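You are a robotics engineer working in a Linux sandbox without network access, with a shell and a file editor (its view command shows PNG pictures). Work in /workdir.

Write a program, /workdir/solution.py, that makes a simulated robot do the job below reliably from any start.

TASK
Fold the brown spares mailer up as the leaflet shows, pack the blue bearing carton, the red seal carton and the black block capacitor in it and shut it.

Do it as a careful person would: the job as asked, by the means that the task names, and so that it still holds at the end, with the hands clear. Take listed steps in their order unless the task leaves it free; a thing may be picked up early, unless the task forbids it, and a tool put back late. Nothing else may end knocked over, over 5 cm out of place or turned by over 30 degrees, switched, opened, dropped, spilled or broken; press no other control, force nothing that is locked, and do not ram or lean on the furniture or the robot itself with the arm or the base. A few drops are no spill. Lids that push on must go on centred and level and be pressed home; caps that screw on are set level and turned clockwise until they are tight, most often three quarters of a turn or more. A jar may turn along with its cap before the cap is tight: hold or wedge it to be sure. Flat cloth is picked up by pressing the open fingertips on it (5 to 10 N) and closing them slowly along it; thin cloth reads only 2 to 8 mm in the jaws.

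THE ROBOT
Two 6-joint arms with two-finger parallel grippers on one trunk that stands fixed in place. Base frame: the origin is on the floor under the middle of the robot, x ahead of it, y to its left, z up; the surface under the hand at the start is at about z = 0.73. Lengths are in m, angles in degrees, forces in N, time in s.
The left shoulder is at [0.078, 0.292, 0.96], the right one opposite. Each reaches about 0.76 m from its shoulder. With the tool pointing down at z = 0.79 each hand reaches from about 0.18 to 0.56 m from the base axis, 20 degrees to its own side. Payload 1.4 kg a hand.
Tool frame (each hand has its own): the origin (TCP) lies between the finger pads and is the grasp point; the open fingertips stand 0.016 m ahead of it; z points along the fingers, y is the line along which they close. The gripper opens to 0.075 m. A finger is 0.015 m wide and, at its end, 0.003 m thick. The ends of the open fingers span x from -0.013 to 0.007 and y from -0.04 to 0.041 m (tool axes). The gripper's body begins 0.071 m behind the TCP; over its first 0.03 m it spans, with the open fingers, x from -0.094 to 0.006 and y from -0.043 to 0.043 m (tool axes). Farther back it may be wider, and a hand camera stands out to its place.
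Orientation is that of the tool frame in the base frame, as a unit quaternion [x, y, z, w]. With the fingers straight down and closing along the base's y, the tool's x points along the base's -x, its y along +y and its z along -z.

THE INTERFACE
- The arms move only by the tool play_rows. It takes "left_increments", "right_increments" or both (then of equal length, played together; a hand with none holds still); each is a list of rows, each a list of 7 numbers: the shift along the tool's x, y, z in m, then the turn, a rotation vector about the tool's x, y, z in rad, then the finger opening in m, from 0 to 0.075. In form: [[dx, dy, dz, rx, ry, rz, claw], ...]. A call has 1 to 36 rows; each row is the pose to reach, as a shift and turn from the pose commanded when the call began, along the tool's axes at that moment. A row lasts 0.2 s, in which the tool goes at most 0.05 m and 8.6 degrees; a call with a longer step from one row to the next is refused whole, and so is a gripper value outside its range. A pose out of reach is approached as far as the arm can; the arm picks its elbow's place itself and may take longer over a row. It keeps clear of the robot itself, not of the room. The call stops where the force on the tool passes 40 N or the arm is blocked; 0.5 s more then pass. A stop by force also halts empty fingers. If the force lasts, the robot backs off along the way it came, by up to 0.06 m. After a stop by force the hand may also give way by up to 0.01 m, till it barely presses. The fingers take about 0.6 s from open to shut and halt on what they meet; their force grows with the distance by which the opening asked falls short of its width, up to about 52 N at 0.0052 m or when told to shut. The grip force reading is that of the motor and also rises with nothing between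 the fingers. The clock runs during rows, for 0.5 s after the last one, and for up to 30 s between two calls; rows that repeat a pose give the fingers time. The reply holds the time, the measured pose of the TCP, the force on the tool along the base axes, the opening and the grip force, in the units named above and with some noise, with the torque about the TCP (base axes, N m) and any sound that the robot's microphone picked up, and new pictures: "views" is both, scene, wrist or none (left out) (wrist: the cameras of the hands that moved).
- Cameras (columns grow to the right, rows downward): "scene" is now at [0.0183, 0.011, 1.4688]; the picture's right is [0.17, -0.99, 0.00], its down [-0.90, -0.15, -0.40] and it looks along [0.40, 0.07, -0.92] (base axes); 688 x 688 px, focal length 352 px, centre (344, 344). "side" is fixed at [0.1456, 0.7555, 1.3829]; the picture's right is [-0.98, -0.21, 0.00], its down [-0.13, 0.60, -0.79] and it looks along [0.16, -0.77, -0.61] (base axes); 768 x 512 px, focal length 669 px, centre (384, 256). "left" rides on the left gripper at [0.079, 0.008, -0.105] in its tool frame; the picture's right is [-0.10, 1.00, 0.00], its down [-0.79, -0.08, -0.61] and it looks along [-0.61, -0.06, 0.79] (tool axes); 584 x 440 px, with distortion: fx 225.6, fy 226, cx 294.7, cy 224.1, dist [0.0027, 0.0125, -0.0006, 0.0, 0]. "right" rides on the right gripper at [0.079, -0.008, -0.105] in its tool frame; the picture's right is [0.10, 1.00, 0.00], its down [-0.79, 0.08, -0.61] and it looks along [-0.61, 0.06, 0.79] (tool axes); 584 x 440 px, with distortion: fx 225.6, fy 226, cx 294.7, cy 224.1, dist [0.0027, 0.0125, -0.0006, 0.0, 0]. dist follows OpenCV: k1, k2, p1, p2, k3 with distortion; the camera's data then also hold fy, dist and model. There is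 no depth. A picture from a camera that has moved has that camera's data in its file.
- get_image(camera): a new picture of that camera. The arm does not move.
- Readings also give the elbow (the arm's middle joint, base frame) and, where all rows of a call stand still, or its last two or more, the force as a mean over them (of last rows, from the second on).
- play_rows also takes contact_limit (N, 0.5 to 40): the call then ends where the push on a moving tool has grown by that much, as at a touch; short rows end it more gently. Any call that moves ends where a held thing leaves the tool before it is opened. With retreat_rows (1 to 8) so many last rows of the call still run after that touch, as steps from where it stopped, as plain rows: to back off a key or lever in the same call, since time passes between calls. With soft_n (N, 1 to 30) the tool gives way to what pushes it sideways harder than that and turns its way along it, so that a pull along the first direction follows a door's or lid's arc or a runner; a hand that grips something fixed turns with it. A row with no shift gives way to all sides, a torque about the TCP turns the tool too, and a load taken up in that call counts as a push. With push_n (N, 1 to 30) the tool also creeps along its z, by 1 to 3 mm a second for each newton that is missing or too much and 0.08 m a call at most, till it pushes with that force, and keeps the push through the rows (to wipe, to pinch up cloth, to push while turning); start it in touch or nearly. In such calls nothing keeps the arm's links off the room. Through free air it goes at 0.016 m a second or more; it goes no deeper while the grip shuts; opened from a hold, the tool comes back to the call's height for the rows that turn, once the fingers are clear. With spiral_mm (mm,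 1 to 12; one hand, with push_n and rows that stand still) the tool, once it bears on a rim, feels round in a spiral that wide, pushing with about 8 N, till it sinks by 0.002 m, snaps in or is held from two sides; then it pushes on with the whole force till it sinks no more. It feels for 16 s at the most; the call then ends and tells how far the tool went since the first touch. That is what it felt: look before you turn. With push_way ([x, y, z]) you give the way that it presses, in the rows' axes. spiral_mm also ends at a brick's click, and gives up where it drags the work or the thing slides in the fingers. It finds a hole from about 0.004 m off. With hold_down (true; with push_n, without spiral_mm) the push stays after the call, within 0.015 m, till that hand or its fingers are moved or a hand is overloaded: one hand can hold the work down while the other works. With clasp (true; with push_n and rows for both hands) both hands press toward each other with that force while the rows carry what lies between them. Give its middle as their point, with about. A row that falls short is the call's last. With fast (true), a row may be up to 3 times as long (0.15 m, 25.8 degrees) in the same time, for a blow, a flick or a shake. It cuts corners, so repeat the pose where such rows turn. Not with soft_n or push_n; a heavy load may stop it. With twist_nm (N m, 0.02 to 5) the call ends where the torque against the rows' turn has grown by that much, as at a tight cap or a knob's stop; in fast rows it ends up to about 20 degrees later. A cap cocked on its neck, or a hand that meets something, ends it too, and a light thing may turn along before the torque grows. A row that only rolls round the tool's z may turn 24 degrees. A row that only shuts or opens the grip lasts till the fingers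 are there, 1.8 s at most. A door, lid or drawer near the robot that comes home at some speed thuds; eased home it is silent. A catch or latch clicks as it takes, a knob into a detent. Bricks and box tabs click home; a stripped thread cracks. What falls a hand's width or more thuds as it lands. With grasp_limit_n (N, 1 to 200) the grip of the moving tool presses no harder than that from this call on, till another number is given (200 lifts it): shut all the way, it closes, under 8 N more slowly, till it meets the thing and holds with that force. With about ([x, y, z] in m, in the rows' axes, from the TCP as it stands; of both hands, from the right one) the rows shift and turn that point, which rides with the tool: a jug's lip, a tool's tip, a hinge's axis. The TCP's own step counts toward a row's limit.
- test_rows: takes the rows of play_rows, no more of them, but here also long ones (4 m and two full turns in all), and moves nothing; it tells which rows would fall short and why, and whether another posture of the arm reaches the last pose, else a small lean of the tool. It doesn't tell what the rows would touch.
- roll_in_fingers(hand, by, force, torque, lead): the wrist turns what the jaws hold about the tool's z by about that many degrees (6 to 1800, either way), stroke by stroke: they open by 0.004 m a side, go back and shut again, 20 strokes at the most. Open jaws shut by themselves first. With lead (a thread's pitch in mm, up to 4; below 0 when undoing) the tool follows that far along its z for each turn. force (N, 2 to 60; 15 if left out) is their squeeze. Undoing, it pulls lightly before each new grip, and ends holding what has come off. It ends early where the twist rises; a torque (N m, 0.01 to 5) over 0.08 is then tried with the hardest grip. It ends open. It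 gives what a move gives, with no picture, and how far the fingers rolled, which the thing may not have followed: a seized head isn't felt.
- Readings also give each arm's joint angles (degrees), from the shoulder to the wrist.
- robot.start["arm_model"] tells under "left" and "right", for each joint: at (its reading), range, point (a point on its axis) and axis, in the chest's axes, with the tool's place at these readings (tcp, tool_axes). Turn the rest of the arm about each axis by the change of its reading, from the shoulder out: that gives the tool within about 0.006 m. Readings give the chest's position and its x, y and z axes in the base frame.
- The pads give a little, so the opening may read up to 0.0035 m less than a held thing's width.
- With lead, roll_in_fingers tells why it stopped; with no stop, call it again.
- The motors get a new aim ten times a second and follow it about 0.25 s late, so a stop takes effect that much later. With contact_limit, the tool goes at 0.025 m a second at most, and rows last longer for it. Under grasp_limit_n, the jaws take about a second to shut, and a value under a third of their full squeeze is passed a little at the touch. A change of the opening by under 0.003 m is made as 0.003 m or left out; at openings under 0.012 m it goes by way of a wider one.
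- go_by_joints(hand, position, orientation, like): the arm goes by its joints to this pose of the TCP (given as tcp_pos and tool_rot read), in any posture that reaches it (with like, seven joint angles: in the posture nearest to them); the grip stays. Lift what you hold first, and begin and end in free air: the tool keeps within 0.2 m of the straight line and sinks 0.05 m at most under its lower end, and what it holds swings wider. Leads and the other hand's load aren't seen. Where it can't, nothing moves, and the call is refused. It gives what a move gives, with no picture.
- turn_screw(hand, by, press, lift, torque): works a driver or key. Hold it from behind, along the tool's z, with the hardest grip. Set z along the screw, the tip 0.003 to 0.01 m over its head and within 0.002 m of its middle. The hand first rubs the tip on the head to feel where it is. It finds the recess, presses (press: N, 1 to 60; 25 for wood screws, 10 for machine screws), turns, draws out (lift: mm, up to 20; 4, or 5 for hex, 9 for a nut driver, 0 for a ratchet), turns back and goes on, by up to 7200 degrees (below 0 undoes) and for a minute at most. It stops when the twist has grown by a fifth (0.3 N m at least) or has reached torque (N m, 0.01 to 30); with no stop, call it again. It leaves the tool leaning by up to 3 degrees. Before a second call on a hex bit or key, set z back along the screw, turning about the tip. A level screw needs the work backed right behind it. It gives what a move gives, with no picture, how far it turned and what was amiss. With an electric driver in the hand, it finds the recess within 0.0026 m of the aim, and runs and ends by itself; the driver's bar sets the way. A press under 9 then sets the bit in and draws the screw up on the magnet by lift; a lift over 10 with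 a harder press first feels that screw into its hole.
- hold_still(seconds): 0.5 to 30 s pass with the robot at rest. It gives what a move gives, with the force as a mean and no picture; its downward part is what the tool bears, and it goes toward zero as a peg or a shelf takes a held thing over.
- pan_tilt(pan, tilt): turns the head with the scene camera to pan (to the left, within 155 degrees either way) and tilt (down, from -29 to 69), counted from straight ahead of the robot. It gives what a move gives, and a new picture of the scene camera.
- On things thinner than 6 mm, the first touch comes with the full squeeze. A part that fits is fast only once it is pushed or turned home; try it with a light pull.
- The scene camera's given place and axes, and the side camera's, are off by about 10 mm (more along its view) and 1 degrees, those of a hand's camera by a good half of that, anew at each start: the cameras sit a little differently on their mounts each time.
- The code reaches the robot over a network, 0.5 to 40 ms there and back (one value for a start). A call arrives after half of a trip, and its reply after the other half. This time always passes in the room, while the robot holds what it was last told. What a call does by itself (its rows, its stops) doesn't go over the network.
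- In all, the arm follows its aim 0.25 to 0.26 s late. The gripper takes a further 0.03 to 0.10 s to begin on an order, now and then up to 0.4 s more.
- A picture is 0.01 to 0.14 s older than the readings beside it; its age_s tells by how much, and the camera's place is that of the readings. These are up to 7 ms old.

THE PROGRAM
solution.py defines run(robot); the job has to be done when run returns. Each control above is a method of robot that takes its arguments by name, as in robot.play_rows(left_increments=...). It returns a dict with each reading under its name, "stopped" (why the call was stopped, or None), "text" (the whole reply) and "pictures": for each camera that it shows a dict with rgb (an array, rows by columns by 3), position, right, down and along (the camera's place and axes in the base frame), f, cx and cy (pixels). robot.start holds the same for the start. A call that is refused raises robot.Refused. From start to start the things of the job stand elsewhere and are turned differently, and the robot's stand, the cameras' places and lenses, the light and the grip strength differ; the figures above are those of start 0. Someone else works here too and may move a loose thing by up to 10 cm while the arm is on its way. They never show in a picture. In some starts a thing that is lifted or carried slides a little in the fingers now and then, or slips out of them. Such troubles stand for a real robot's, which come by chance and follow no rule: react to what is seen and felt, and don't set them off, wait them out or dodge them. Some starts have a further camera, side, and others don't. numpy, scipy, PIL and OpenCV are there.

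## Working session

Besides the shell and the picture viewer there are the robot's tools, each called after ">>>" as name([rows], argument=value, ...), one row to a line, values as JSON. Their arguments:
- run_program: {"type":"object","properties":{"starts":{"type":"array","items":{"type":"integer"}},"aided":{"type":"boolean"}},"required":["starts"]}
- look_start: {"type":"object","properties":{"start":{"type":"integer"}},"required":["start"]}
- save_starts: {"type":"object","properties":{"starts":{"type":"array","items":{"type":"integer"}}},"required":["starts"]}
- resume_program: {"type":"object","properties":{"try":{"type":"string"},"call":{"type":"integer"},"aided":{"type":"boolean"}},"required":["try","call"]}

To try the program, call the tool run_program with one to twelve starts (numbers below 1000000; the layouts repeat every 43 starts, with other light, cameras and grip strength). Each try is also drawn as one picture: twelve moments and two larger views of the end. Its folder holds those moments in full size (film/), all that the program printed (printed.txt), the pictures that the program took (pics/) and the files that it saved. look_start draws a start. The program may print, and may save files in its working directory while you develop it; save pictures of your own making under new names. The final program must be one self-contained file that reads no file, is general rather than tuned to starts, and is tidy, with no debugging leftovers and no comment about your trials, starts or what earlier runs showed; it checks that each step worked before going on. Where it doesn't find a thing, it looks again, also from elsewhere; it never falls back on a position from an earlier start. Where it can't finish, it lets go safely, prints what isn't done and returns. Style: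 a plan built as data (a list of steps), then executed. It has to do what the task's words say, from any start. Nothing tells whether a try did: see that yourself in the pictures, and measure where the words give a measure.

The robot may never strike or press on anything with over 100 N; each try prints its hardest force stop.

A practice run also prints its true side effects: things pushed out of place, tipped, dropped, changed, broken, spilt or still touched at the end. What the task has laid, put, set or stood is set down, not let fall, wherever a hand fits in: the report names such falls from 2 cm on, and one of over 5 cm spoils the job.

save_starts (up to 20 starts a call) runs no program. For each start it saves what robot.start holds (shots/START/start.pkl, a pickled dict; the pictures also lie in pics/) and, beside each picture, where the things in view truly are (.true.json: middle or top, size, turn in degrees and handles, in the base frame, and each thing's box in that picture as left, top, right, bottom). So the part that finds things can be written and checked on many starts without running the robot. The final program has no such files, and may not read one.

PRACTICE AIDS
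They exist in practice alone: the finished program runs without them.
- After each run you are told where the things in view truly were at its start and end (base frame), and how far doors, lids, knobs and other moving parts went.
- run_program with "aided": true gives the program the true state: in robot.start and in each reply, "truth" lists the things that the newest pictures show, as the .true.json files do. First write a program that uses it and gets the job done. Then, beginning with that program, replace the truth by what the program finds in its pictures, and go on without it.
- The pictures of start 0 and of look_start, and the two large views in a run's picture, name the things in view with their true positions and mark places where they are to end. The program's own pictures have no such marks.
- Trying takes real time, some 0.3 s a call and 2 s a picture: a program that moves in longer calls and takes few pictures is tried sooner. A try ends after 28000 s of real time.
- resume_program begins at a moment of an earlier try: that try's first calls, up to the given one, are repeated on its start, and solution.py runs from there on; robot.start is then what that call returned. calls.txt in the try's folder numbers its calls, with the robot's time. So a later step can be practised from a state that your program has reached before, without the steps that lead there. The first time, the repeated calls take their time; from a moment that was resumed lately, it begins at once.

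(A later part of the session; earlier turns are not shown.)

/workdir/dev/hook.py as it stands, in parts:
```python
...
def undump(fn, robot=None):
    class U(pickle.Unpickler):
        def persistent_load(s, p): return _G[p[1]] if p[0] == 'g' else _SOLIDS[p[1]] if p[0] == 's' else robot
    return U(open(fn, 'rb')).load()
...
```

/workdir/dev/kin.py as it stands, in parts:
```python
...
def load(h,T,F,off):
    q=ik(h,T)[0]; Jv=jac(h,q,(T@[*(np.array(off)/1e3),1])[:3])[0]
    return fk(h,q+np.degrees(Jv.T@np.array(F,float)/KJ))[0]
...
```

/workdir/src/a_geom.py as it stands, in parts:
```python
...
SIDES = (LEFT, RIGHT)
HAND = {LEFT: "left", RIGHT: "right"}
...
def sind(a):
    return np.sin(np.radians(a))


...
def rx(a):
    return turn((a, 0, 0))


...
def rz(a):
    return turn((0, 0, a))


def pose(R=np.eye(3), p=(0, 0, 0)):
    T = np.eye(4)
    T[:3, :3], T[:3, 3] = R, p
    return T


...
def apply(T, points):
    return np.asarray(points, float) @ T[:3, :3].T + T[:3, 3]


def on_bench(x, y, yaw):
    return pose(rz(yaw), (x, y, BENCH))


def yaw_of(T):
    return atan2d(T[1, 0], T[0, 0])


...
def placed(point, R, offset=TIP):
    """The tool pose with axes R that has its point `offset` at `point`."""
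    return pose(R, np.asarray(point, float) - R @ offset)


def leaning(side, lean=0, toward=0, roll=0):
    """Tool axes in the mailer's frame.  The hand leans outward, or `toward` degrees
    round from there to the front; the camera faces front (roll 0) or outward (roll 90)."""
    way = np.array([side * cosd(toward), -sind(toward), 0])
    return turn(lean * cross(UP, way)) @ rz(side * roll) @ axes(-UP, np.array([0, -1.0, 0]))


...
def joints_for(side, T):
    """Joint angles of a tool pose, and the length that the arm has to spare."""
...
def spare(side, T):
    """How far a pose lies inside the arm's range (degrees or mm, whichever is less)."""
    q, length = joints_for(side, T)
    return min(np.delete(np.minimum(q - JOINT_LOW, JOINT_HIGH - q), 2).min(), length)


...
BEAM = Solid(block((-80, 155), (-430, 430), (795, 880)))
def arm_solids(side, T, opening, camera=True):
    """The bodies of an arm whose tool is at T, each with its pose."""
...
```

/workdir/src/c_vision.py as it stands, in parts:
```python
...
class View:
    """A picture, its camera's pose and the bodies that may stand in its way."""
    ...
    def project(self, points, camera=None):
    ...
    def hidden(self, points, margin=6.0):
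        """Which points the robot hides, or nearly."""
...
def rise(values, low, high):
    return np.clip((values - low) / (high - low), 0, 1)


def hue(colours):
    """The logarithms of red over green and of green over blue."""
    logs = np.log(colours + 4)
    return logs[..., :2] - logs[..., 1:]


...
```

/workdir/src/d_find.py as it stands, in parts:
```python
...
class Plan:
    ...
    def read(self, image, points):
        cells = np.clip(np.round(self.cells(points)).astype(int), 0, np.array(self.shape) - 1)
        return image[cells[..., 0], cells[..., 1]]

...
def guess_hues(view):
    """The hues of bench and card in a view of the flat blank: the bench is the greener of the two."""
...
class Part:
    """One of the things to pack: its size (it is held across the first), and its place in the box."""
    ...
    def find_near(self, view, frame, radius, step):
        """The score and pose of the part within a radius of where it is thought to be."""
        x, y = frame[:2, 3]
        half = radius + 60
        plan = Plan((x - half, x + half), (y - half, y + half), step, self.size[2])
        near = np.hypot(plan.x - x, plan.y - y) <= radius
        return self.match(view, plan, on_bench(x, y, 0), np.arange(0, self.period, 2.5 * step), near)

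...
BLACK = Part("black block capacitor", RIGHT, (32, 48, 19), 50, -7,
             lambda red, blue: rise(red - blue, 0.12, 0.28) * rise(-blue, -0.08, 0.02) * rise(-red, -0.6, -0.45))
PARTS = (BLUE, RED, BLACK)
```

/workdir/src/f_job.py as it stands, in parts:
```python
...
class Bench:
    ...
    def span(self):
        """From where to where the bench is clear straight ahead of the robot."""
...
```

>>> run_program(starts=[29,31,4,18], aided=true)

```text
start 29: the program ran to its end; ended at 50 s after 39 calls; force stops 0; side effects: none; picture: runs/061_start29/film.png
truly, at the start (base frame, m): brown spares mailer middle [0.42, -0.002, 0.731], turned -89.0 degrees; blue bearing carton middle [0.528, 0.243, 0.738], turned 72.0 degrees; brown spares mailer inside top [0.424, -0.002, 0.733], turned -89.0 degrees; red seal carton middle [0.53, 0.33, 0.74], turned -118.0 degrees; black block capacitor middle [0.648, -0.285, 0.739], turned 131.0 degrees; brown spares mailer right front ear middle [0.341, -0.116, 0.731], turned to -0.0 degrees (shut 90.0, open 0.0); brown spares mailer right wall top middle [0.424, -0.161, 0.731], turned to -0.0 degrees (shut 90.0, open 0.0); brown spares mailer right outer wall middle [0.423, -0.127, 0.731], turned to -0.0 degrees (shut 90.0, open 0.0); brown spares mailer right inner wall middle [0.425, -0.195, 0.731], turned to -0.0 degrees (shut 90.0, open 0.0); brown spares mailer right back ear middle [0.504, -0.112, 0.731], turned to 0.0 degrees (shut 90.0, open 0.0); brown spares mailer front wall middle [0.337, -0.004, 0.731], turned to 0.0 degrees (shut 90.0, open 0.0); brown spares mailer back wall middle [0.503, 0.001, 0.731], turned to -0.0 degrees (shut 90.0, open 0.0); brown spares mailer right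 lid wing middle [0.587, -0.102, 0.731], turned to 0.0 degrees (shut 90.0, open 0.0); large former block middle [0.42, 0.49, 0.736], turned -8.0 degrees; brown spares mailer left front ear middle [0.335, 0.109, 0.731], turned to -0.0 degrees (shut 90.0, open 0.0); brown spares mailer lid middle [0.584, 0.003, 0.731], turned to -0.0 degrees (shut 90.0, open 0.0)
truly, at the end (base frame, m): brown spares mailer middle [0.42, -0.002, 0.731], turned -89.0 degrees; blue bearing carton middle [0.528, 0.243, 0.738], turned 72.0 degrees; brown spares mailer inside top [0.424, -0.002, 0.733], turned -89.0 degrees; red seal carton middle [0.53, 0.33, 0.74], turned -118.0 degrees; black block capacitor middle [0.648, -0.285, 0.739], turned 131.0 degrees; brown spares mailer right inner wall middle [0.425, -0.195, 0.731], turned to -0.0 degrees (shut 90.0, open 0.0); brown spares mailer left inner wall middle [0.415, 0.192, 0.731], turned to -0.0 degrees (shut 90.0, open 0.0); large former block middle [0.42, 0.49, 0.736], turned -8.0 degrees; brown spares mailer right front ear middle [0.341, -0.116, 0.731], turned to -0.0 degrees (shut 90.0, open 0.0); brown spares mailer right wall top middle [0.424, -0.161, 0.731], turned to -0.0 degrees (shut 90.0, open 0.0); brown spares mailer left wall top middle [0.416, 0.158, 0.731], turned to -0.0 degrees (shut 90.0, open 0.0); brown spares mailer left front ear middle [0.335, 0.109, 0.731], turned to -0.0 degrees (shut 90.0, open 0.0); brown spares mailer right outer wall middle [0.423, -0.127, 0.731], turned to -0.0 degrees (shut 90.0, open 0.0); brown spares mailer left outer wall middle [0.416, 0.123, 0.731], turned to -0.0 degrees (shut 90.0, open 0.0); small former block middle [0.43, 0.59, 0.736], turned 8.0 degrees; brown spares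 mailer right back ear middle [0.504, -0.112, 0.731], turned to 0.0 degrees (shut 90.0, open 0.0)
truly, parts that move: brown spares mailer right front ear turns from 90 (shut) to 0 (open) degrees: -0 at the start, -0 to -0 on the way, -0 at the end; brown spares mailer right wall top turns from 90 (shut) to 0 (open) degrees: -0 at the start, -0 to -0 on the way, -0 at the end; brown spares mailer right outer wall turns from 90 (shut) to 0 (open) degrees: -0 at the start, -0 to -0 on the way, -0 at the end; brown spares mailer right inner wall turns from 90 (shut) to 0 (open) degrees: -0 at the start, -0 to -0 on the way, -0 at the end; brown spares mailer right back ear turns from 90 (shut) to 0 (open) degrees: 0 at the start, 0 to 0 on the way, 0 at the end; brown spares mailer front wall turns from 90 (shut) to 0 (open) degrees: 0 at the start, 0 to 0 on the way, 0 at the end; brown spares mailer back wall turns from 90 (shut) to 0 (open) degrees: -0 at the start, -0 to -0 on the way, -0 at the end; brown spares mailer right lid wing turns from 90 (shut) to 0 (open) degrees: 0 at the start, 0 to 0 on the way, 0 at the end
0 [0] find the blank: 406,-14,-89/420,-2,-89
1 [3] learn the hands' and c: 420,-8,-90/420,-2,-89
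2 [32] find the parts: 420,-8,-90/420,-2,-89
3 [36] move the blue bearing : 420,-8,-90/420,-2,-89
4 [36] move the red seal cart: 420,-8,-90/420,-2,-89
FAILED at 5 move the black block capacitor aside [36]: Failed('the black block capacitor lies where the hand cannot take it')
   420,-8,-90/420,-2,-89

start 31: the program ran to its end; ended at 70 s after 48 calls; force stops 0; side effects: none; picture: runs/061_start31/film.png
truly, at the start (base frame, m): brown spares mailer middle [0.39, 0.012, 0.731], turned 73.0 degrees; blue bearing carton middle [0.295, 0.384, 0.738], turned 135.0 degrees; brown spares mailer inside top [0.386, 0.014, 0.733], turned 73.0 degrees; red seal carton middle [0.305, 0.294, 0.74], turned -173.0 degrees; black block capacitor middle [0.391, -0.312, 0.739], turned 51.0 degrees; brown spares mailer left back ear middle [0.279, -0.071, 0.731], turned to 0.0 degrees (shut 90.0, open 0.0); brown spares mailer left outer wall middle [0.353, -0.107, 0.731], turned to -0.0 degrees (shut 90.0, open 0.0); brown spares mailer left wall top middle [0.343, -0.14, 0.731], turned to -0.0 degrees (shut 90.0, open 0.0); brown spares mailer left inner wall middle [0.333, -0.173, 0.731], turned to -0.0 degrees (shut 90.0, open 0.0); brown spares mailer left lid wing middle [0.202, -0.04, 0.731], turned to 0.0 degrees (shut 90.0, open 0.0); brown spares mailer left front ear middle [0.435, -0.119, 0.731], turned to -0.0 degrees (shut 90.0, open 0.0); brown spares mailer back wall middle [0.31, 0.037, 0.731], turned to -0.0 degrees (shut 90.0, open 0.0); brown spares mailer lid middle [0.233, 0.061, 0.731], turned to -0.0 degrees (shut 90.0, open 0.0); brown spares mailer front wall middle [0.469, -0.012, 0.731], turned to 0.0 degrees (shut 90.0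, open 0.0); brown spares mailer right lid wing middle [0.264, 0.161, 0.731], turned to 0.0 degrees (shut 90.0, open 0.0); brown spares mailer right back ear middle [0.345, 0.144, 0.731], turned to 0.0 degrees (shut 90.0, open 0.0)
truly, at the end (base frame, m): brown spares mailer middle [0.39, 0.012, 0.731], turned 73.0 degrees; blue bearing carton middle [0.295, 0.384, 0.738], turned 135.0 degrees; brown spares mailer inside top [0.386, 0.014, 0.733], turned 73.0 degrees; red seal carton middle [0.462, 0.366, 0.74], turned -81.0 degrees; black block capacitor middle [0.391, -0.312, 0.739], turned 51.0 degrees; brown spares mailer right lid wing middle [0.264, 0.161, 0.731], turned to 0.0 degrees (shut 90.0, open 0.0); brown spares mailer right back ear middle [0.345, 0.144, 0.731], turned to 0.0 degrees (shut 90.0, open 0.0); brown spares mailer right inner wall middle [0.447, 0.198, 0.731], turned to -0.0 degrees (shut 90.0, open 0.0); brown spares mailer right wall top middle [0.437, 0.165, 0.731], turned to -0.0 degrees (shut 90.0, open 0.0); brown spares mailer lid middle [0.233, 0.061, 0.731], turned to -0.0 degrees (shut 90.0, open 0.0); brown spares mailer tuck flap middle [0.158, 0.084, 0.731], turned to -0.0 degrees (shut 90.0, open 0.0); brown spares mailer right outer wall middle [0.427, 0.132, 0.731], turned to -0.0 degrees (shut 90.0, open 0.0); brown spares mailer left inner wall middle [0.333, -0.173, 0.731], turned to -0.0 degrees (shut 90.0, open 0.0); brown spares mailer back wall middle [0.31, 0.037, 0.731], turned to -0.0 degrees (shut 90.0, open 0.0); brown spares mailer left wall top middle [0.343, -0.14, 0.731], turned to -0.0 degrees (shut 90.0, open 0.0); large former block middle [0.32, 0.54, 0.736], turned -8.0 degrees
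truly, parts that move: brown spares mailer left back ear turns from 90 (shut) to 0 (open) degrees: 0 at the start, 0 to 0 on the way, 0 at the end; brown spares mailer left outer wall turns from 90 (shut) to 0 (open) degrees: -0 at the start, -0 to -0 on the way, -0 at the end; brown spares mailer left wall top turns from 90 (shut) to 0 (open) degrees: -0 at the start, -0 to -0 on the way, -0 at the end; brown spares mailer left inner wall turns from 90 (shut) to 0 (open) degrees: -0 at the start, -0 to -0 on the way, -0 at the end; brown spares mailer left lid wing turns from 90 (shut) to 0 (open) degrees: 0 at the start, 0 to 0 on the way, 0 at the end; brown spares mailer left front ear turns from 90 (shut) to 0 (open) degrees: -0 at the start, -0 to -0 on the way, -0 at the end; brown spares mailer back wall turns from 90 (shut) to 0 (open) degrees: -0 at the start, -0 to -0 on the way, -0 at the end; brown spares mailer lid turns from 90 (shut) to 0 (open) degrees: -0 at the start, -0 to -0 on the way, -0 at the end
0 [0] find the blank: 395,29,74/390,12,73
1 [3] learn the hands' and c: 398,13,73/390,12,73
2 [32] find the parts: 398,13,73/390,12,73
3 [36] move the blue bearing : 398,13,73/390,12,73
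4 [36] move the red seal cart: 398,13,73
FAILED at 5 move the black block capacitor aside [45]: Failed('the black block capacitor lies where the hand cannot take it')
   398,13,73/390,12,73

start 4: the program ran to its end; ended at 70 s after 48 calls; force stops 0; side effects: none; picture: runs/061_start4/film.png
truly, at the start (base frame, m): brown spares mailer middle [0.472, 0.034, 0.731], turned 43.0 degrees; blue bearing carton middle [0.61, 0.291, 0.738], turned 53.0 degrees; brown spares mailer inside top [0.469, 0.037, 0.733], turned 43.0 degrees; red seal carton middle [0.694, 0.228, 0.74], turned 86.0 degrees; black block capacitor middle [0.423, -0.204, 0.739], turned 61.0 degrees; brown spares mailer left inner wall middle [0.329, -0.097, 0.731], turned to -0.0 degrees (shut 90.0, open 0.0); brown spares mailer left wall top middle [0.354, -0.074, 0.731], turned to -0.0 degrees (shut 90.0, open 0.0); brown spares mailer lid middle [0.361, 0.155, 0.731], turned to -0.0 degrees (shut 90.0, open 0.0); brown spares mailer tuck flap middle [0.308, 0.213, 0.731], turned to -0.0 degrees (shut 90.0, open 0.0); brown spares mailer left outer wall middle [0.38, -0.05, 0.731], turned to -0.0 degrees (shut 90.0, open 0.0); brown spares mailer right lid wing middle [0.438, 0.226, 0.731], turned to 0.0 degrees (shut 90.0, open 0.0); brown spares mailer left back ear middle [0.334, 0.018, 0.731], turned to 0.0 degrees (shut 90.0, open 0.0); brown spares mailer back wall middle [0.416, 0.096, 0.731], turned to -0.0 degrees (shut 90.0, open 0.0); brown spares mailer left front ear middle [0.444, -0.102, 0.731], turned to -0.0 degrees (shut 90.0, open 0.0); brown spares mailer left lid wing middle [0.284, 0.084, 0.731], turned to -0.0 degrees (shut 90.0, open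 0.0); brown spares mailer right back ear middle [0.5, 0.17, 0.731], turned to 0.0 degrees (shut 90.0, open 0.0)
truly, at the end (base frame, m): brown spares mailer middle [0.472, 0.034, 0.731], turned 43.0 degrees; blue bearing carton middle [0.61, 0.291, 0.738], turned 53.0 degrees; brown spares mailer inside top [0.469, 0.037, 0.733], turned 43.0 degrees; red seal carton middle [0.534, 0.36, 0.74], turned 99.0 degrees; black block capacitor middle [0.423, -0.204, 0.739], turned 61.0 degrees; brown spares mailer tuck flap middle [0.308, 0.213, 0.731], turned to -0.0 degrees (shut 90.0, open 0.0); brown spares mailer lid middle [0.361, 0.155, 0.731], turned to -0.0 degrees (shut 90.0, open 0.0); brown spares mailer right lid wing middle [0.438, 0.226, 0.731], turned to 0.0 degrees (shut 90.0, open 0.0); brown spares mailer left lid wing middle [0.284, 0.084, 0.731], turned to -0.0 degrees (shut 90.0, open 0.0); brown spares mailer back wall middle [0.416, 0.096, 0.731], turned to -0.0 degrees (shut 90.0, open 0.0); brown spares mailer right back ear middle [0.5, 0.17, 0.731], turned to 0.0 degrees (shut 90.0, open 0.0); brown spares mailer left back ear middle [0.334, 0.018, 0.731], turned to 0.0 degrees (shut 90.0, open 0.0); brown spares mailer left inner wall middle [0.329, -0.097, 0.731], turned to -0.0 degrees (shut 90.0, open 0.0); brown spares mailer left wall top middle [0.354, -0.074, 0.731], turned to -0.0 degrees (shut 90.0, open 0.0); brown spares mailer left front ear middle [0.444, -0.102, 0.731], turned to -0.0 degrees (shut 90.0, open 0.0); brown spares mailer left outer wall middle [0.38, -0.05, 0.731], turned to -0.0 degrees (shut 90.0, open 0.0)
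truly, parts that move: brown spares mailer left inner wall turns from 90 (shut) to 0 (open) degrees: -0 at the start, -0 to -0 on the way, -0 at the end; brown spares mailer left wall top turns from 90 (shut) to 0 (open) degrees: -0 at the start, -0 to -0 on the way, -0 at the end; brown spares mailer lid turns from 90 (shut) to 0 (open) degrees: -0 at the start, -0 to -0 on the way, -0 at the end; brown spares mailer tuck flap turns from 90 (shut) to 0 (open) degrees: -0 at the start, -0 to -0 on the way, -0 at the end; brown spares mailer left outer wall turns from 90 (shut) to 0 (open) degrees: -0 at the start, -0 to -0 on the way, -0 at the end; brown spares mailer right lid wing turns from 90 (shut) to 0 (open) degrees: 0 at the start, 0 to 0 on the way, 0 at the end; brown spares mailer left back ear turns from 90 (shut) to 0 (open) degrees: 0 at the start, 0 to 0 on the way, 0 at the end; brown spares mailer back wall turns from 90 (shut) to 0 (open) degrees: -0 at the start, -0 to -0 on the way, -0 at the end
0 [0] find the blank: 463,34,43/472,34,43
1 [3] learn the hands' and c: 465,24,41/472,34,43
2 [32] find the parts: 465,24,41/472,34,43
3 [36] move the blue bearing : 465,24,41/472,34,43
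   [43] STOP stopped in row 2 (left hand): the force on the tool changed by as much as was asked; the commanded p
4 [36] move the red seal cart: 465,24,41
FAILED at 5 move the black block capacitor aside [45]: Failed('the black block capacitor lies where the hand cannot take it')
   465,24,41/472,34,43

start 18: the program ran to its end; ended at 46 s after 39 calls; force stops 0; side effects: none; picture: runs/061_start18/film.png
truly, at the start (base frame, m): brown spares mailer middle [0.427, 0.117, 0.731], turned -97.0 degrees; blue bearing carton middle [0.721, 0.392, 0.738], turned -114.0 degrees; brown spares mailer inside top [0.431, 0.116, 0.733], turned -97.0 degrees; red seal carton middle [0.4, 0.484, 0.74], turned 81.0 degrees; black block capacitor middle [0.441, -0.261, 0.739], turned -56.0 degrees; brown spares mailer right front ear middle [0.333, 0.014, 0.731], turned to -0.0 degrees (shut 90.0, open 0.0); brown spares mailer right wall top middle [0.409, -0.042, 0.731], turned to -0.0 degrees (shut 90.0, open 0.0); brown spares mailer right inner wall middle [0.405, -0.076, 0.731], turned to -0.0 degrees (shut 90.0, open 0.0); brown spares mailer right outer wall middle [0.413, -0.007, 0.731], turned to -0.0 degrees (shut 90.0, open 0.0); brown spares mailer front wall middle [0.345, 0.126, 0.731], turned to -0.0 degrees (shut 90.0, open 0.0); brown spares mailer left front ear middle [0.359, 0.238, 0.731], turned to -0.0 degrees (shut 90.0, open 0.0); brown spares mailer right back ear middle [0.495, -0.004, 0.731], turned to 0.0 degrees (shut 90.0, open 0.0); brown spares mailer left outer wall middle [0.441, 0.241, 0.731], turned to -0.0 degrees (shut 90.0, open 0.0); brown spares mailer left wall top middle [0.445, 0.276, 0.731], turned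 to -0.0 degrees (shut 90.0, open 0.0); brown spares mailer left inner wall middle [0.449, 0.309, 0.731], turned to -0.0 degrees (shut 90.0, open 0.0); brown spares mailer back wall middle [0.51, 0.107, 0.731], turned to -0.0 degrees (shut 90.0, open 0.0)
truly, at the end (base frame, m): brown spares mailer middle [0.427, 0.117, 0.731], turned -97.0 degrees; blue bearing carton middle [0.721, 0.392, 0.738], turned -114.0 degrees; brown spares mailer inside top [0.431, 0.116, 0.733], turned -97.0 degrees; red seal carton middle [0.4, 0.484, 0.74], turned 81.0 degrees; black block capacitor middle [0.441, -0.261, 0.739], turned -56.0 degrees; brown spares mailer left front ear middle [0.359, 0.238, 0.731], turned to -0.0 degrees (shut 90.0, open 0.0); brown spares mailer left inner wall middle [0.449, 0.309, 0.731], turned to -0.0 degrees (shut 90.0, open 0.0); brown spares mailer left wall top middle [0.445, 0.276, 0.731], turned to -0.0 degrees (shut 90.0, open 0.0); brown spares mailer left outer wall middle [0.441, 0.241, 0.731], turned to -0.0 degrees (shut 90.0, open 0.0); brown spares mailer front wall middle [0.345, 0.126, 0.731], turned to -0.0 degrees (shut 90.0, open 0.0); brown spares mailer left back ear middle [0.521, 0.219, 0.731], turned to 0.0 degrees (shut 90.0, open 0.0); brown spares mailer right inner wall middle [0.405, -0.076, 0.731], turned to -0.0 degrees (shut 90.0, open 0.0); brown spares mailer right wall top middle [0.409, -0.042, 0.731], turned to -0.0 degrees (shut 90.0, open 0.0); large former block middle [0.47, 0.59, 0.736], turned -8.0 degrees; brown spares mailer right front ear middle [0.333, 0.014, 0.731], turned to -0.0 degrees (shut 90.0, open 0.0); brown spares mailer back wall middle [0.51, 0.107, 0.731], turned to -0.0 degrees (shut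 90.0, open 0.0)
truly, parts that move: brown spares mailer right front ear turns from 90 (shut) to 0 (open) degrees: -0 at the start, -0 to -0 on the way, -0 at the end; brown spares mailer right wall top turns from 90 (shut) to 0 (open) degrees: -0 at the start, -0 to -0 on the way, -0 at the end; brown spares mailer right inner wall turns from 90 (shut) to 0 (open) degrees: -0 at the start, -0 to -0 on the way, -0 at the end; brown spares mailer right outer wall turns from 90 (shut) to 0 (open) degrees: -0 at the start, -0 to -0 on the way, -0 at the end; brown spares mailer front wall turns from 90 (shut) to 0 (open) degrees: -0 at the start, -0 to -0 on the way, -0 at the end; brown spares mailer left front ear turns from 90 (shut) to 0 (open) degrees: -0 at the start, -0 to -0 on the way, -0 at the end; brown spares mailer right back ear turns from 90 (shut) to 0 (open) degrees: 0 at the start, 0 to 0 on the way, 0 at the end; brown spares mailer left outer wall turns from 90 (shut) to 0 (open) degrees: -0 at the start, -0 to -0 on the way, -0 at the end
0 [0] find the blank: 426,117,-96/427,117,-97
1 [3] learn the hands' and c: 420,108,-98/427,117,-97
FAILED at 2 find the parts [36]: Failed('the red seal carton is not to be seen')
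   420,108,-98/427,117,-97
```

```bash
cd /workdir && cat > tools/off.py <<'E'
import glob,sys,json,time
_src='\n\n'.join(open(f).read() for f in sorted(glob.glob('/workdir/src/*.py')))+open('/workdir/dev/hook.py').read()
exec(compile(_src,'src','exec'))
def overlay(v,fit=None,S=2,crop=None,k=0):
    im=cv2.resize(((v.rgb/255.)**.7*255).astype('uint8'),None,fx=S,fy=S,interpolation=cv2.INTER_CUBIC)
    if fit:
        o=fit.outlines[k]; w=fit.weights[sum(len(x.owner) for x in fit.outlines[:k]):]
        for p,k,c in zip(o.pixels,w,o.on_card): cv2.circle(im,tuple(int(x) for x in np.round(((p+.5)*S-.5)*8)),8,((0,255,255) if c else (0,255,0)) if k>.3 else (255,0,0),-1,shift=3)
    if crop: im=im[int(crop[1]*S):int(crop[3]*S),int(crop[0]*S):int(crop[2]*S)]
    return im
def save(ims,cols,fn='/tmp/a.png'):
    ims=list(ims); h=max(i.shape[0] for i in ims); w=max(i.shape[1] for i in ims); ims=[np.pad(i,((0,h-i.shape[0]),(0,w-i.shape[1]),(0,0))) for i in ims]; ims+=[ims[0]*0]*(-len(ims)%cols)
    cv2.imwrite(fn,np.vstack([np.hstack(ims[k:k+cols]) for k in range(0,len(ims),cols)])[...,::-1])
def job_of(run,step='end'): return undump(f'/workdir/runs/{run}/state_{step if step=="end" else "%02d"%step}.pkl')[0]
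def looks(run): return [(int(f[-7:-4]),undump(f)) for f in sorted(glob.glob(f'/workdir/runs/{run}/look_*.pkl'))]
E
cat > /tmp/t.py <<'E'
exec(open('/workdir/tools/off.py').read())
for s in (29,31,4):
    J=job_of(f'061_start{s}'); print(s,{p.name[:4]:(T[:2,3],round(yaw_of(T))) for p,T in J.places.items()},J.span())
    T=J.places[BLACK]
    for tilt in (30,45):
      for yaw in (0,180):
        G=T@placed((0,0,2.5+6.5*sind(tilt)),rz(yaw)@rx(tilt)@leaning(1)); print('  ',tilt,yaw,joints_for(1,G),spare(1,G))
ims=[]
for s in (29,31,4,18):
    n,L=looks(f'061_start{s}')[0]; ims+=[overlay(v,S=.75 if v.camera==0 else 1) for v in L['views']]
save(ims,3)
E
python /tmp/t.py
```

```text
29 {'blue': (array([532., 230.]), 75), 'red ': (array([534., 316.]), 65), 'blac': (array([530., 228.]), 75)} (np.int64(295), np.int64(770))
   30 0 (array([  44.6,   82.6,   24.6,   89.1,   64.4, -124.1]), np.float64(-219.33820219255574)) -219.33820219255574
   30 180 (array([ 52.3,  82.3,  24.6,  60.6, 117.5,  64.2]), np.float64(-135.29560634670133)) -135.29560634670133
   45 0 (array([  41.7,   84.6,   24.6,   99.6,   53.8, -132.9]), np.float64(-257.3451261506691)) -257.3451261506691
   45 180 (array([ 55.8,  84. ,  24.6,  53.2, 131.9,  63.8]), np.float64(-111.74550705306342)) -111.74550705306342
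31 {'blue': (array([306., 384.]), 45), 'red ': (array([470., 365.]), 99), 'blac': (array([300., 378.]), 45)} (np.int64(195), np.int64(660))
   30 0 (array([ 66.6,  82.3,  24.6,  61.1,  62.3, -65.4]), np.float64(-149.32644806028873)) -149.32644806028873
   30 180 (array([ 74.2,  82.6,  24.6,  88.5, 115.9, 122.8]), np.float64(-230.03781469697321)) -230.03781469697321
   45 0 (array([ 63.1,  84. ,  24.6,  54.2,  47.8, -65.2]), np.float64(-127.01660286846788)) -127.01660286846788
   45 180 (array([ 77.1,  84.5,  24.6,  98.9, 126.8, 131.6]), np.float64(-267.05021113045257)) -267.05021113045257
4 {'blue': (array([610., 278.]), 50), 'red ': (array([530., 345.]), 95), 'blac': (array([596., 258.]), 50)} (np.int64(275), np.int64(785))
   30 0 (array([ 42.3,  82.5,  24.6,  77.3,  60.3, -98.9]), np.float64(-251.35449703495135)) -251.35449703495135
   30 180 (array([ 50.1,  82.5,  24.6,  73. , 120. ,  90.1]), np.float64(-238.62323306410804)) -238.62323306410804
   45 0 (array([  39. ,   84. ,   24.6,   82.2,   46. , -105.3]), np.float64(-266.2155711639639)) -266.2155711639639
   45 180 (array([ 53.4,  83.9,  24.6,  74.9, 134.9,  94.8]), np.float64(-243.782326542355)) -243.782326542355
```

View /tmp/a.png

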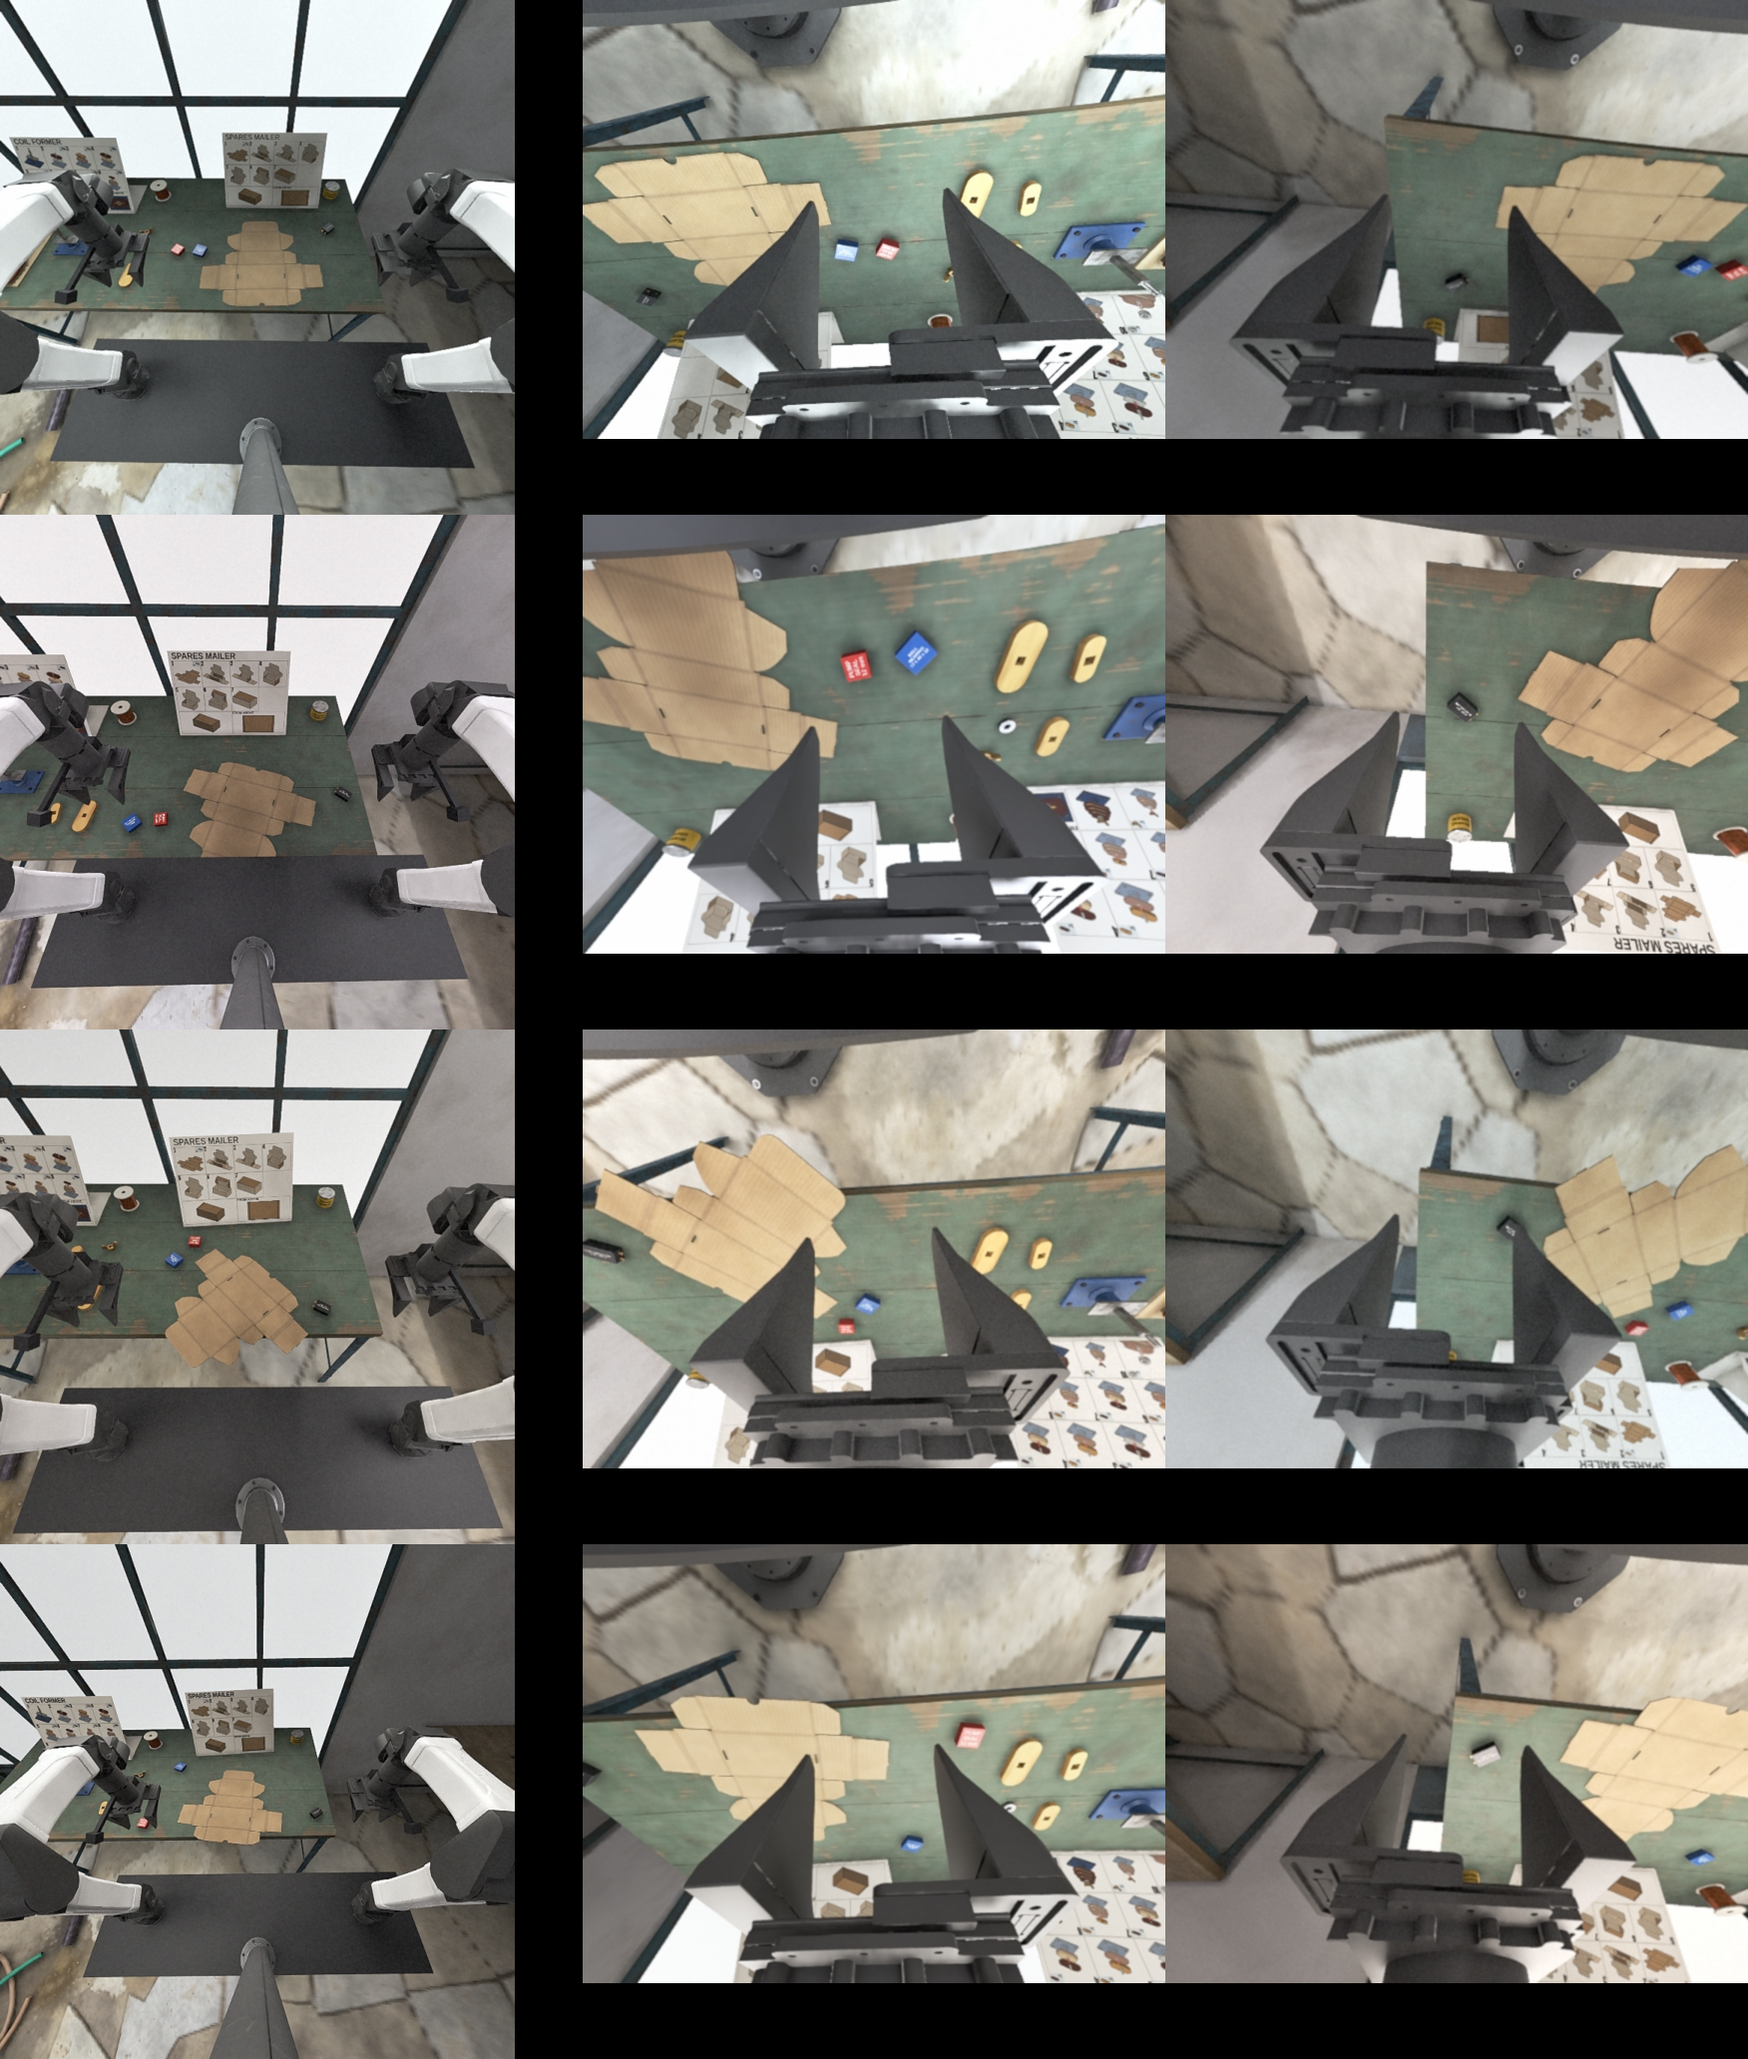

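```bash
cd /workdir && cat > /tmp/t.py <<'E'
exec(open('/workdir/tools/off.py').read())
rows={p:[] for p in PARTS}; crops={p:[] for p in PARTS}
for s in range(43):
    st=pickle.load(open(f'shots/{s}/start.pkl','rb'))
    for cam in ('scene','left','right'):
        v=View(st['pictures'][cam]); v.blockers=[(BEAM,np.eye(4))]+[b for g in SIDES for b in arm_solids(g,pose(Rotation.from_quat(st[HAND[g]+'_tool_rot']).as_matrix(),np.multiply(st[HAND[g]+'_tcp_pos'],1e3)),75,cam!=HAND[g])]
        bench,_=guess_hues(v)
        f=glob.glob(f'shots/{s}/pics/*{cam}.true.json')
        for t in json.load(open(f[0]))['things']:
            for p in PARTS:
                if t['name']==p.name and not v.hidden(np.array([t['centre']])*1e3,25)[0]:
                    l,tp,r,b=t['box']; w,h=r-l,b-tp
                    if l<2 or tp<2 or r>v.rgb.shape[1]-3 or b>v.rgb.shape[0]-3: continue
                    c=v.rgb[int(tp+h*.25):int(b-h*.25)+1,int(l+w*.25):int(r-w*.25)+1].reshape(-1,3)
                    rows[p].append(hue(c)-bench); m=max(w,h)*.9; cx,cy=(l+r)/2,(tp+b)/2
                    crops[p].append(cv2.resize(cv2.getRectSubPix(v.raw,(int(2*m),int(2*m)),(cx,cy)),(48,48)))
im=np.full((500,700,3),255,np.uint8)
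for p,c in zip(PARTS,((0,0,255),(255,0,0),(0,0,0))):
    for H in rows[p]:
        for x,y in H[::max(1,len(H)//25)]: cv2.circle(im,(int(250+x*200),int(150-y*200)),1,c,-1)
for k in np.arange(-1,2.1,.2): cv2.line(im,(int(250+k*200),0),(int(250+k*200),499),(0,160,0) if abs(k)<.01 else (210,210,210),1); cv2.line(im,(0,int(150+k*200-200)),(699,int(150+k*200-200)),(0,160,0) if abs(k-1)<.01 else (210,210,210),1)
save([c for p in PARTS for c in crops[p]],16,'/tmp/b.png'); save([im,cv2.imread('/tmp/b.png')[...,::-1]],2)
E
python /tmp/t.py
```

```text
Traceback (most recent call last):
  File "/tmp/t.py", line 12, in <module>
    l,tp,r,b=t['box']; w,h=r-l,b-tp
             ~^^^^^^^
KeyError: 'box'
```

View /tmp/a.png

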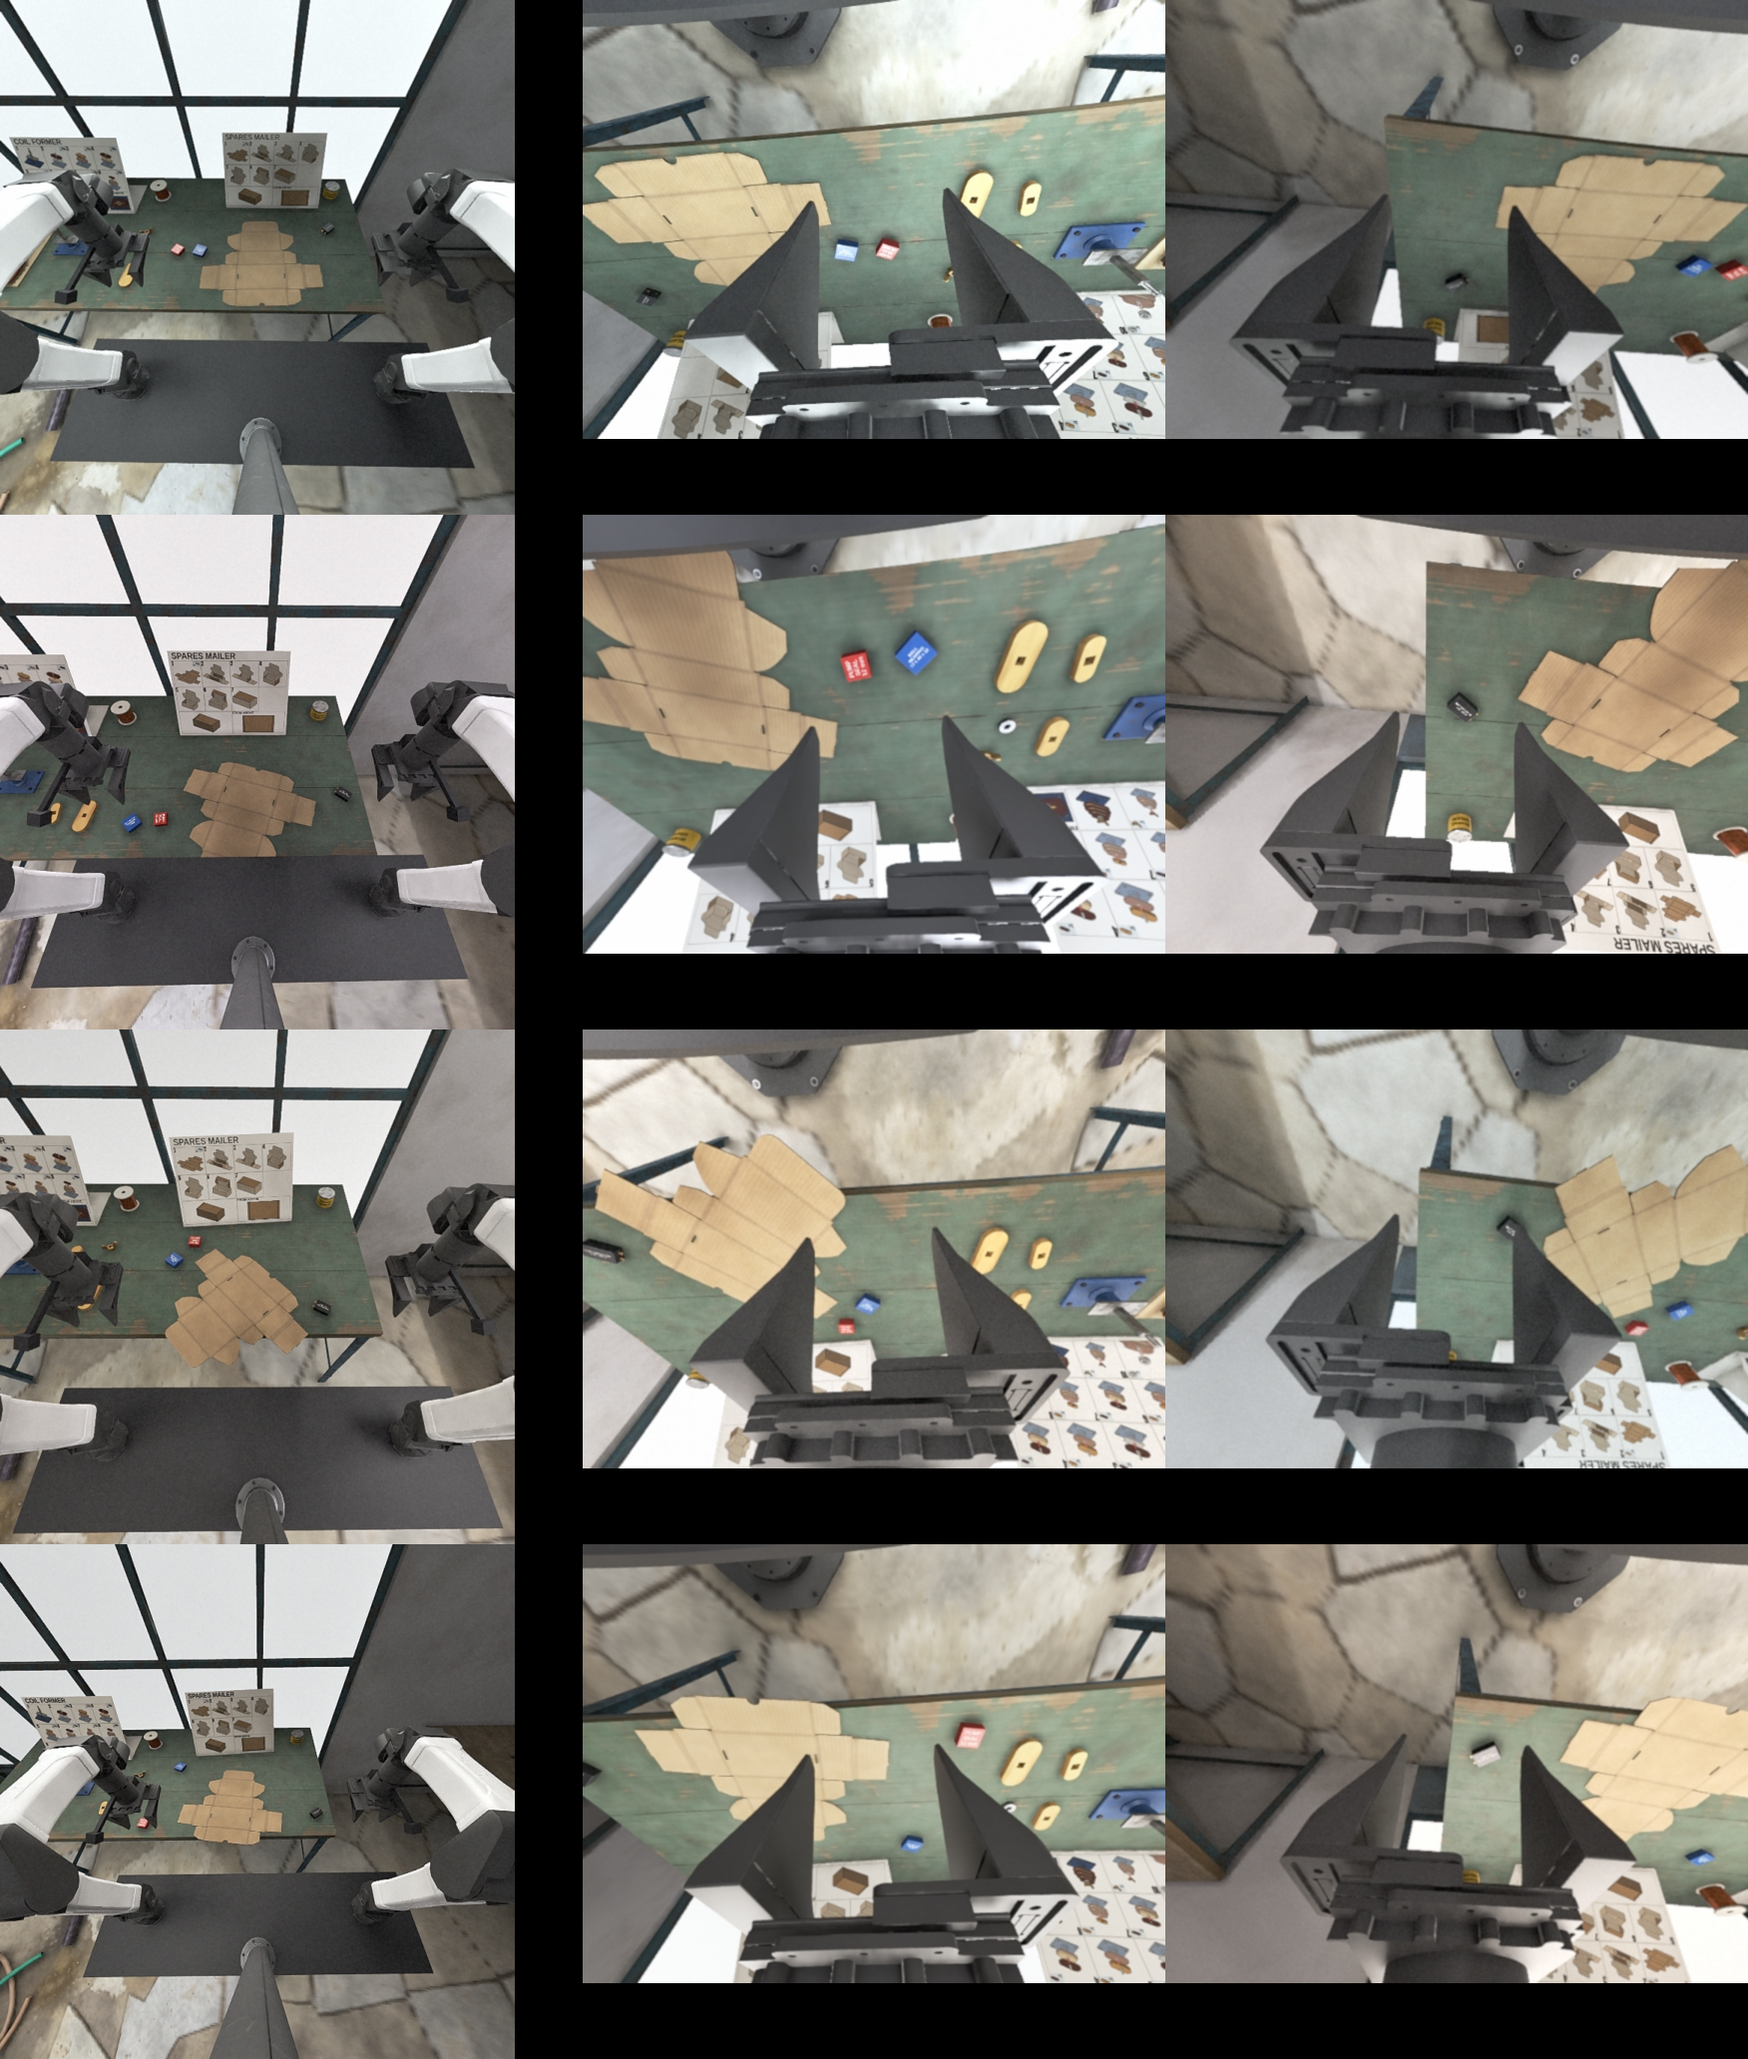

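```bash
cd /workdir && python -c "
import json;print([t for t in json.load(open('shots/3/pics/000_scene.true.json'))['things'] if 'mailer' not in t['name']][0])"; K=$(python -c "
import json;print([k for k in json.load(open('shots/3/pics/000_scene.true.json'))['things'][0] if 'box' in k or 'pic' in k or 'px' in k][0])"); sed -i "s/t\['box'\]/t['$K']/" /tmp/t.py; python /tmp/t.py
```

```text
{'name': 'blue bearing carton', 'centre': [0.616, 0.19, 0.738], 'size': [0.044, 0.044, 0.017], 'yaw': 74.0, 'tilt': 0, 'foot_top_z': [0.73, 0.747]}Traceback (most recent call last):
  File "/tmp/t.py", line 12, in <module>
    l,tp,r,b=t['box']; w,h=r-l,b-tp
             ~^^^^^^^
KeyError: 'box'
```

```bash
cd /workdir && python -c "
import json;d=json.load(open('shots/3/pics/000_scene.true.json'));print({k:str(v)[:200] for k,v in d.items() if k!='things'})"
```

```text
{'time_s': '0.0'}
```

```bash
cd /workdir && python - <<'E'
s=open('/tmp/t.py').read()
s=s.replace("l,tp,r,b=t['box']; w,h=r-l,b-tp","""if not any('box' in k for k in t): 
                        KEYS=globals().setdefault('KEYS',set()); KEYS|=set(t)
                    if cam!='scene' or 1:
                        F=on_bench(t['centre'][0]*1e3,t['centre'][1]*1e3,t['yaw']+90*(p is BLACK)); v.bench=bench; v.card=bench+(.35,.16)
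                        ob=Part('o',1,p.size,0,0,lambda r,b:1-rise(-r,-.2,-.08)*rise(b,-.16,-.06)); sc,F=ob.find_near(v,F,32,2)
                        if sc<.5: continue
                        px=v.project(apply(F,p.solid.corners)); l,tp=px.min(0); r,b=px.max(0); w,h=r-l,b-tp""")
open('/tmp/t.py','w').write(s+"\nprint(KEYS)")
E
python /tmp/t.py
```

```text
{'centre', 'tilt', 'yaw', 'size', 'name', 'foot_top_z'}
```

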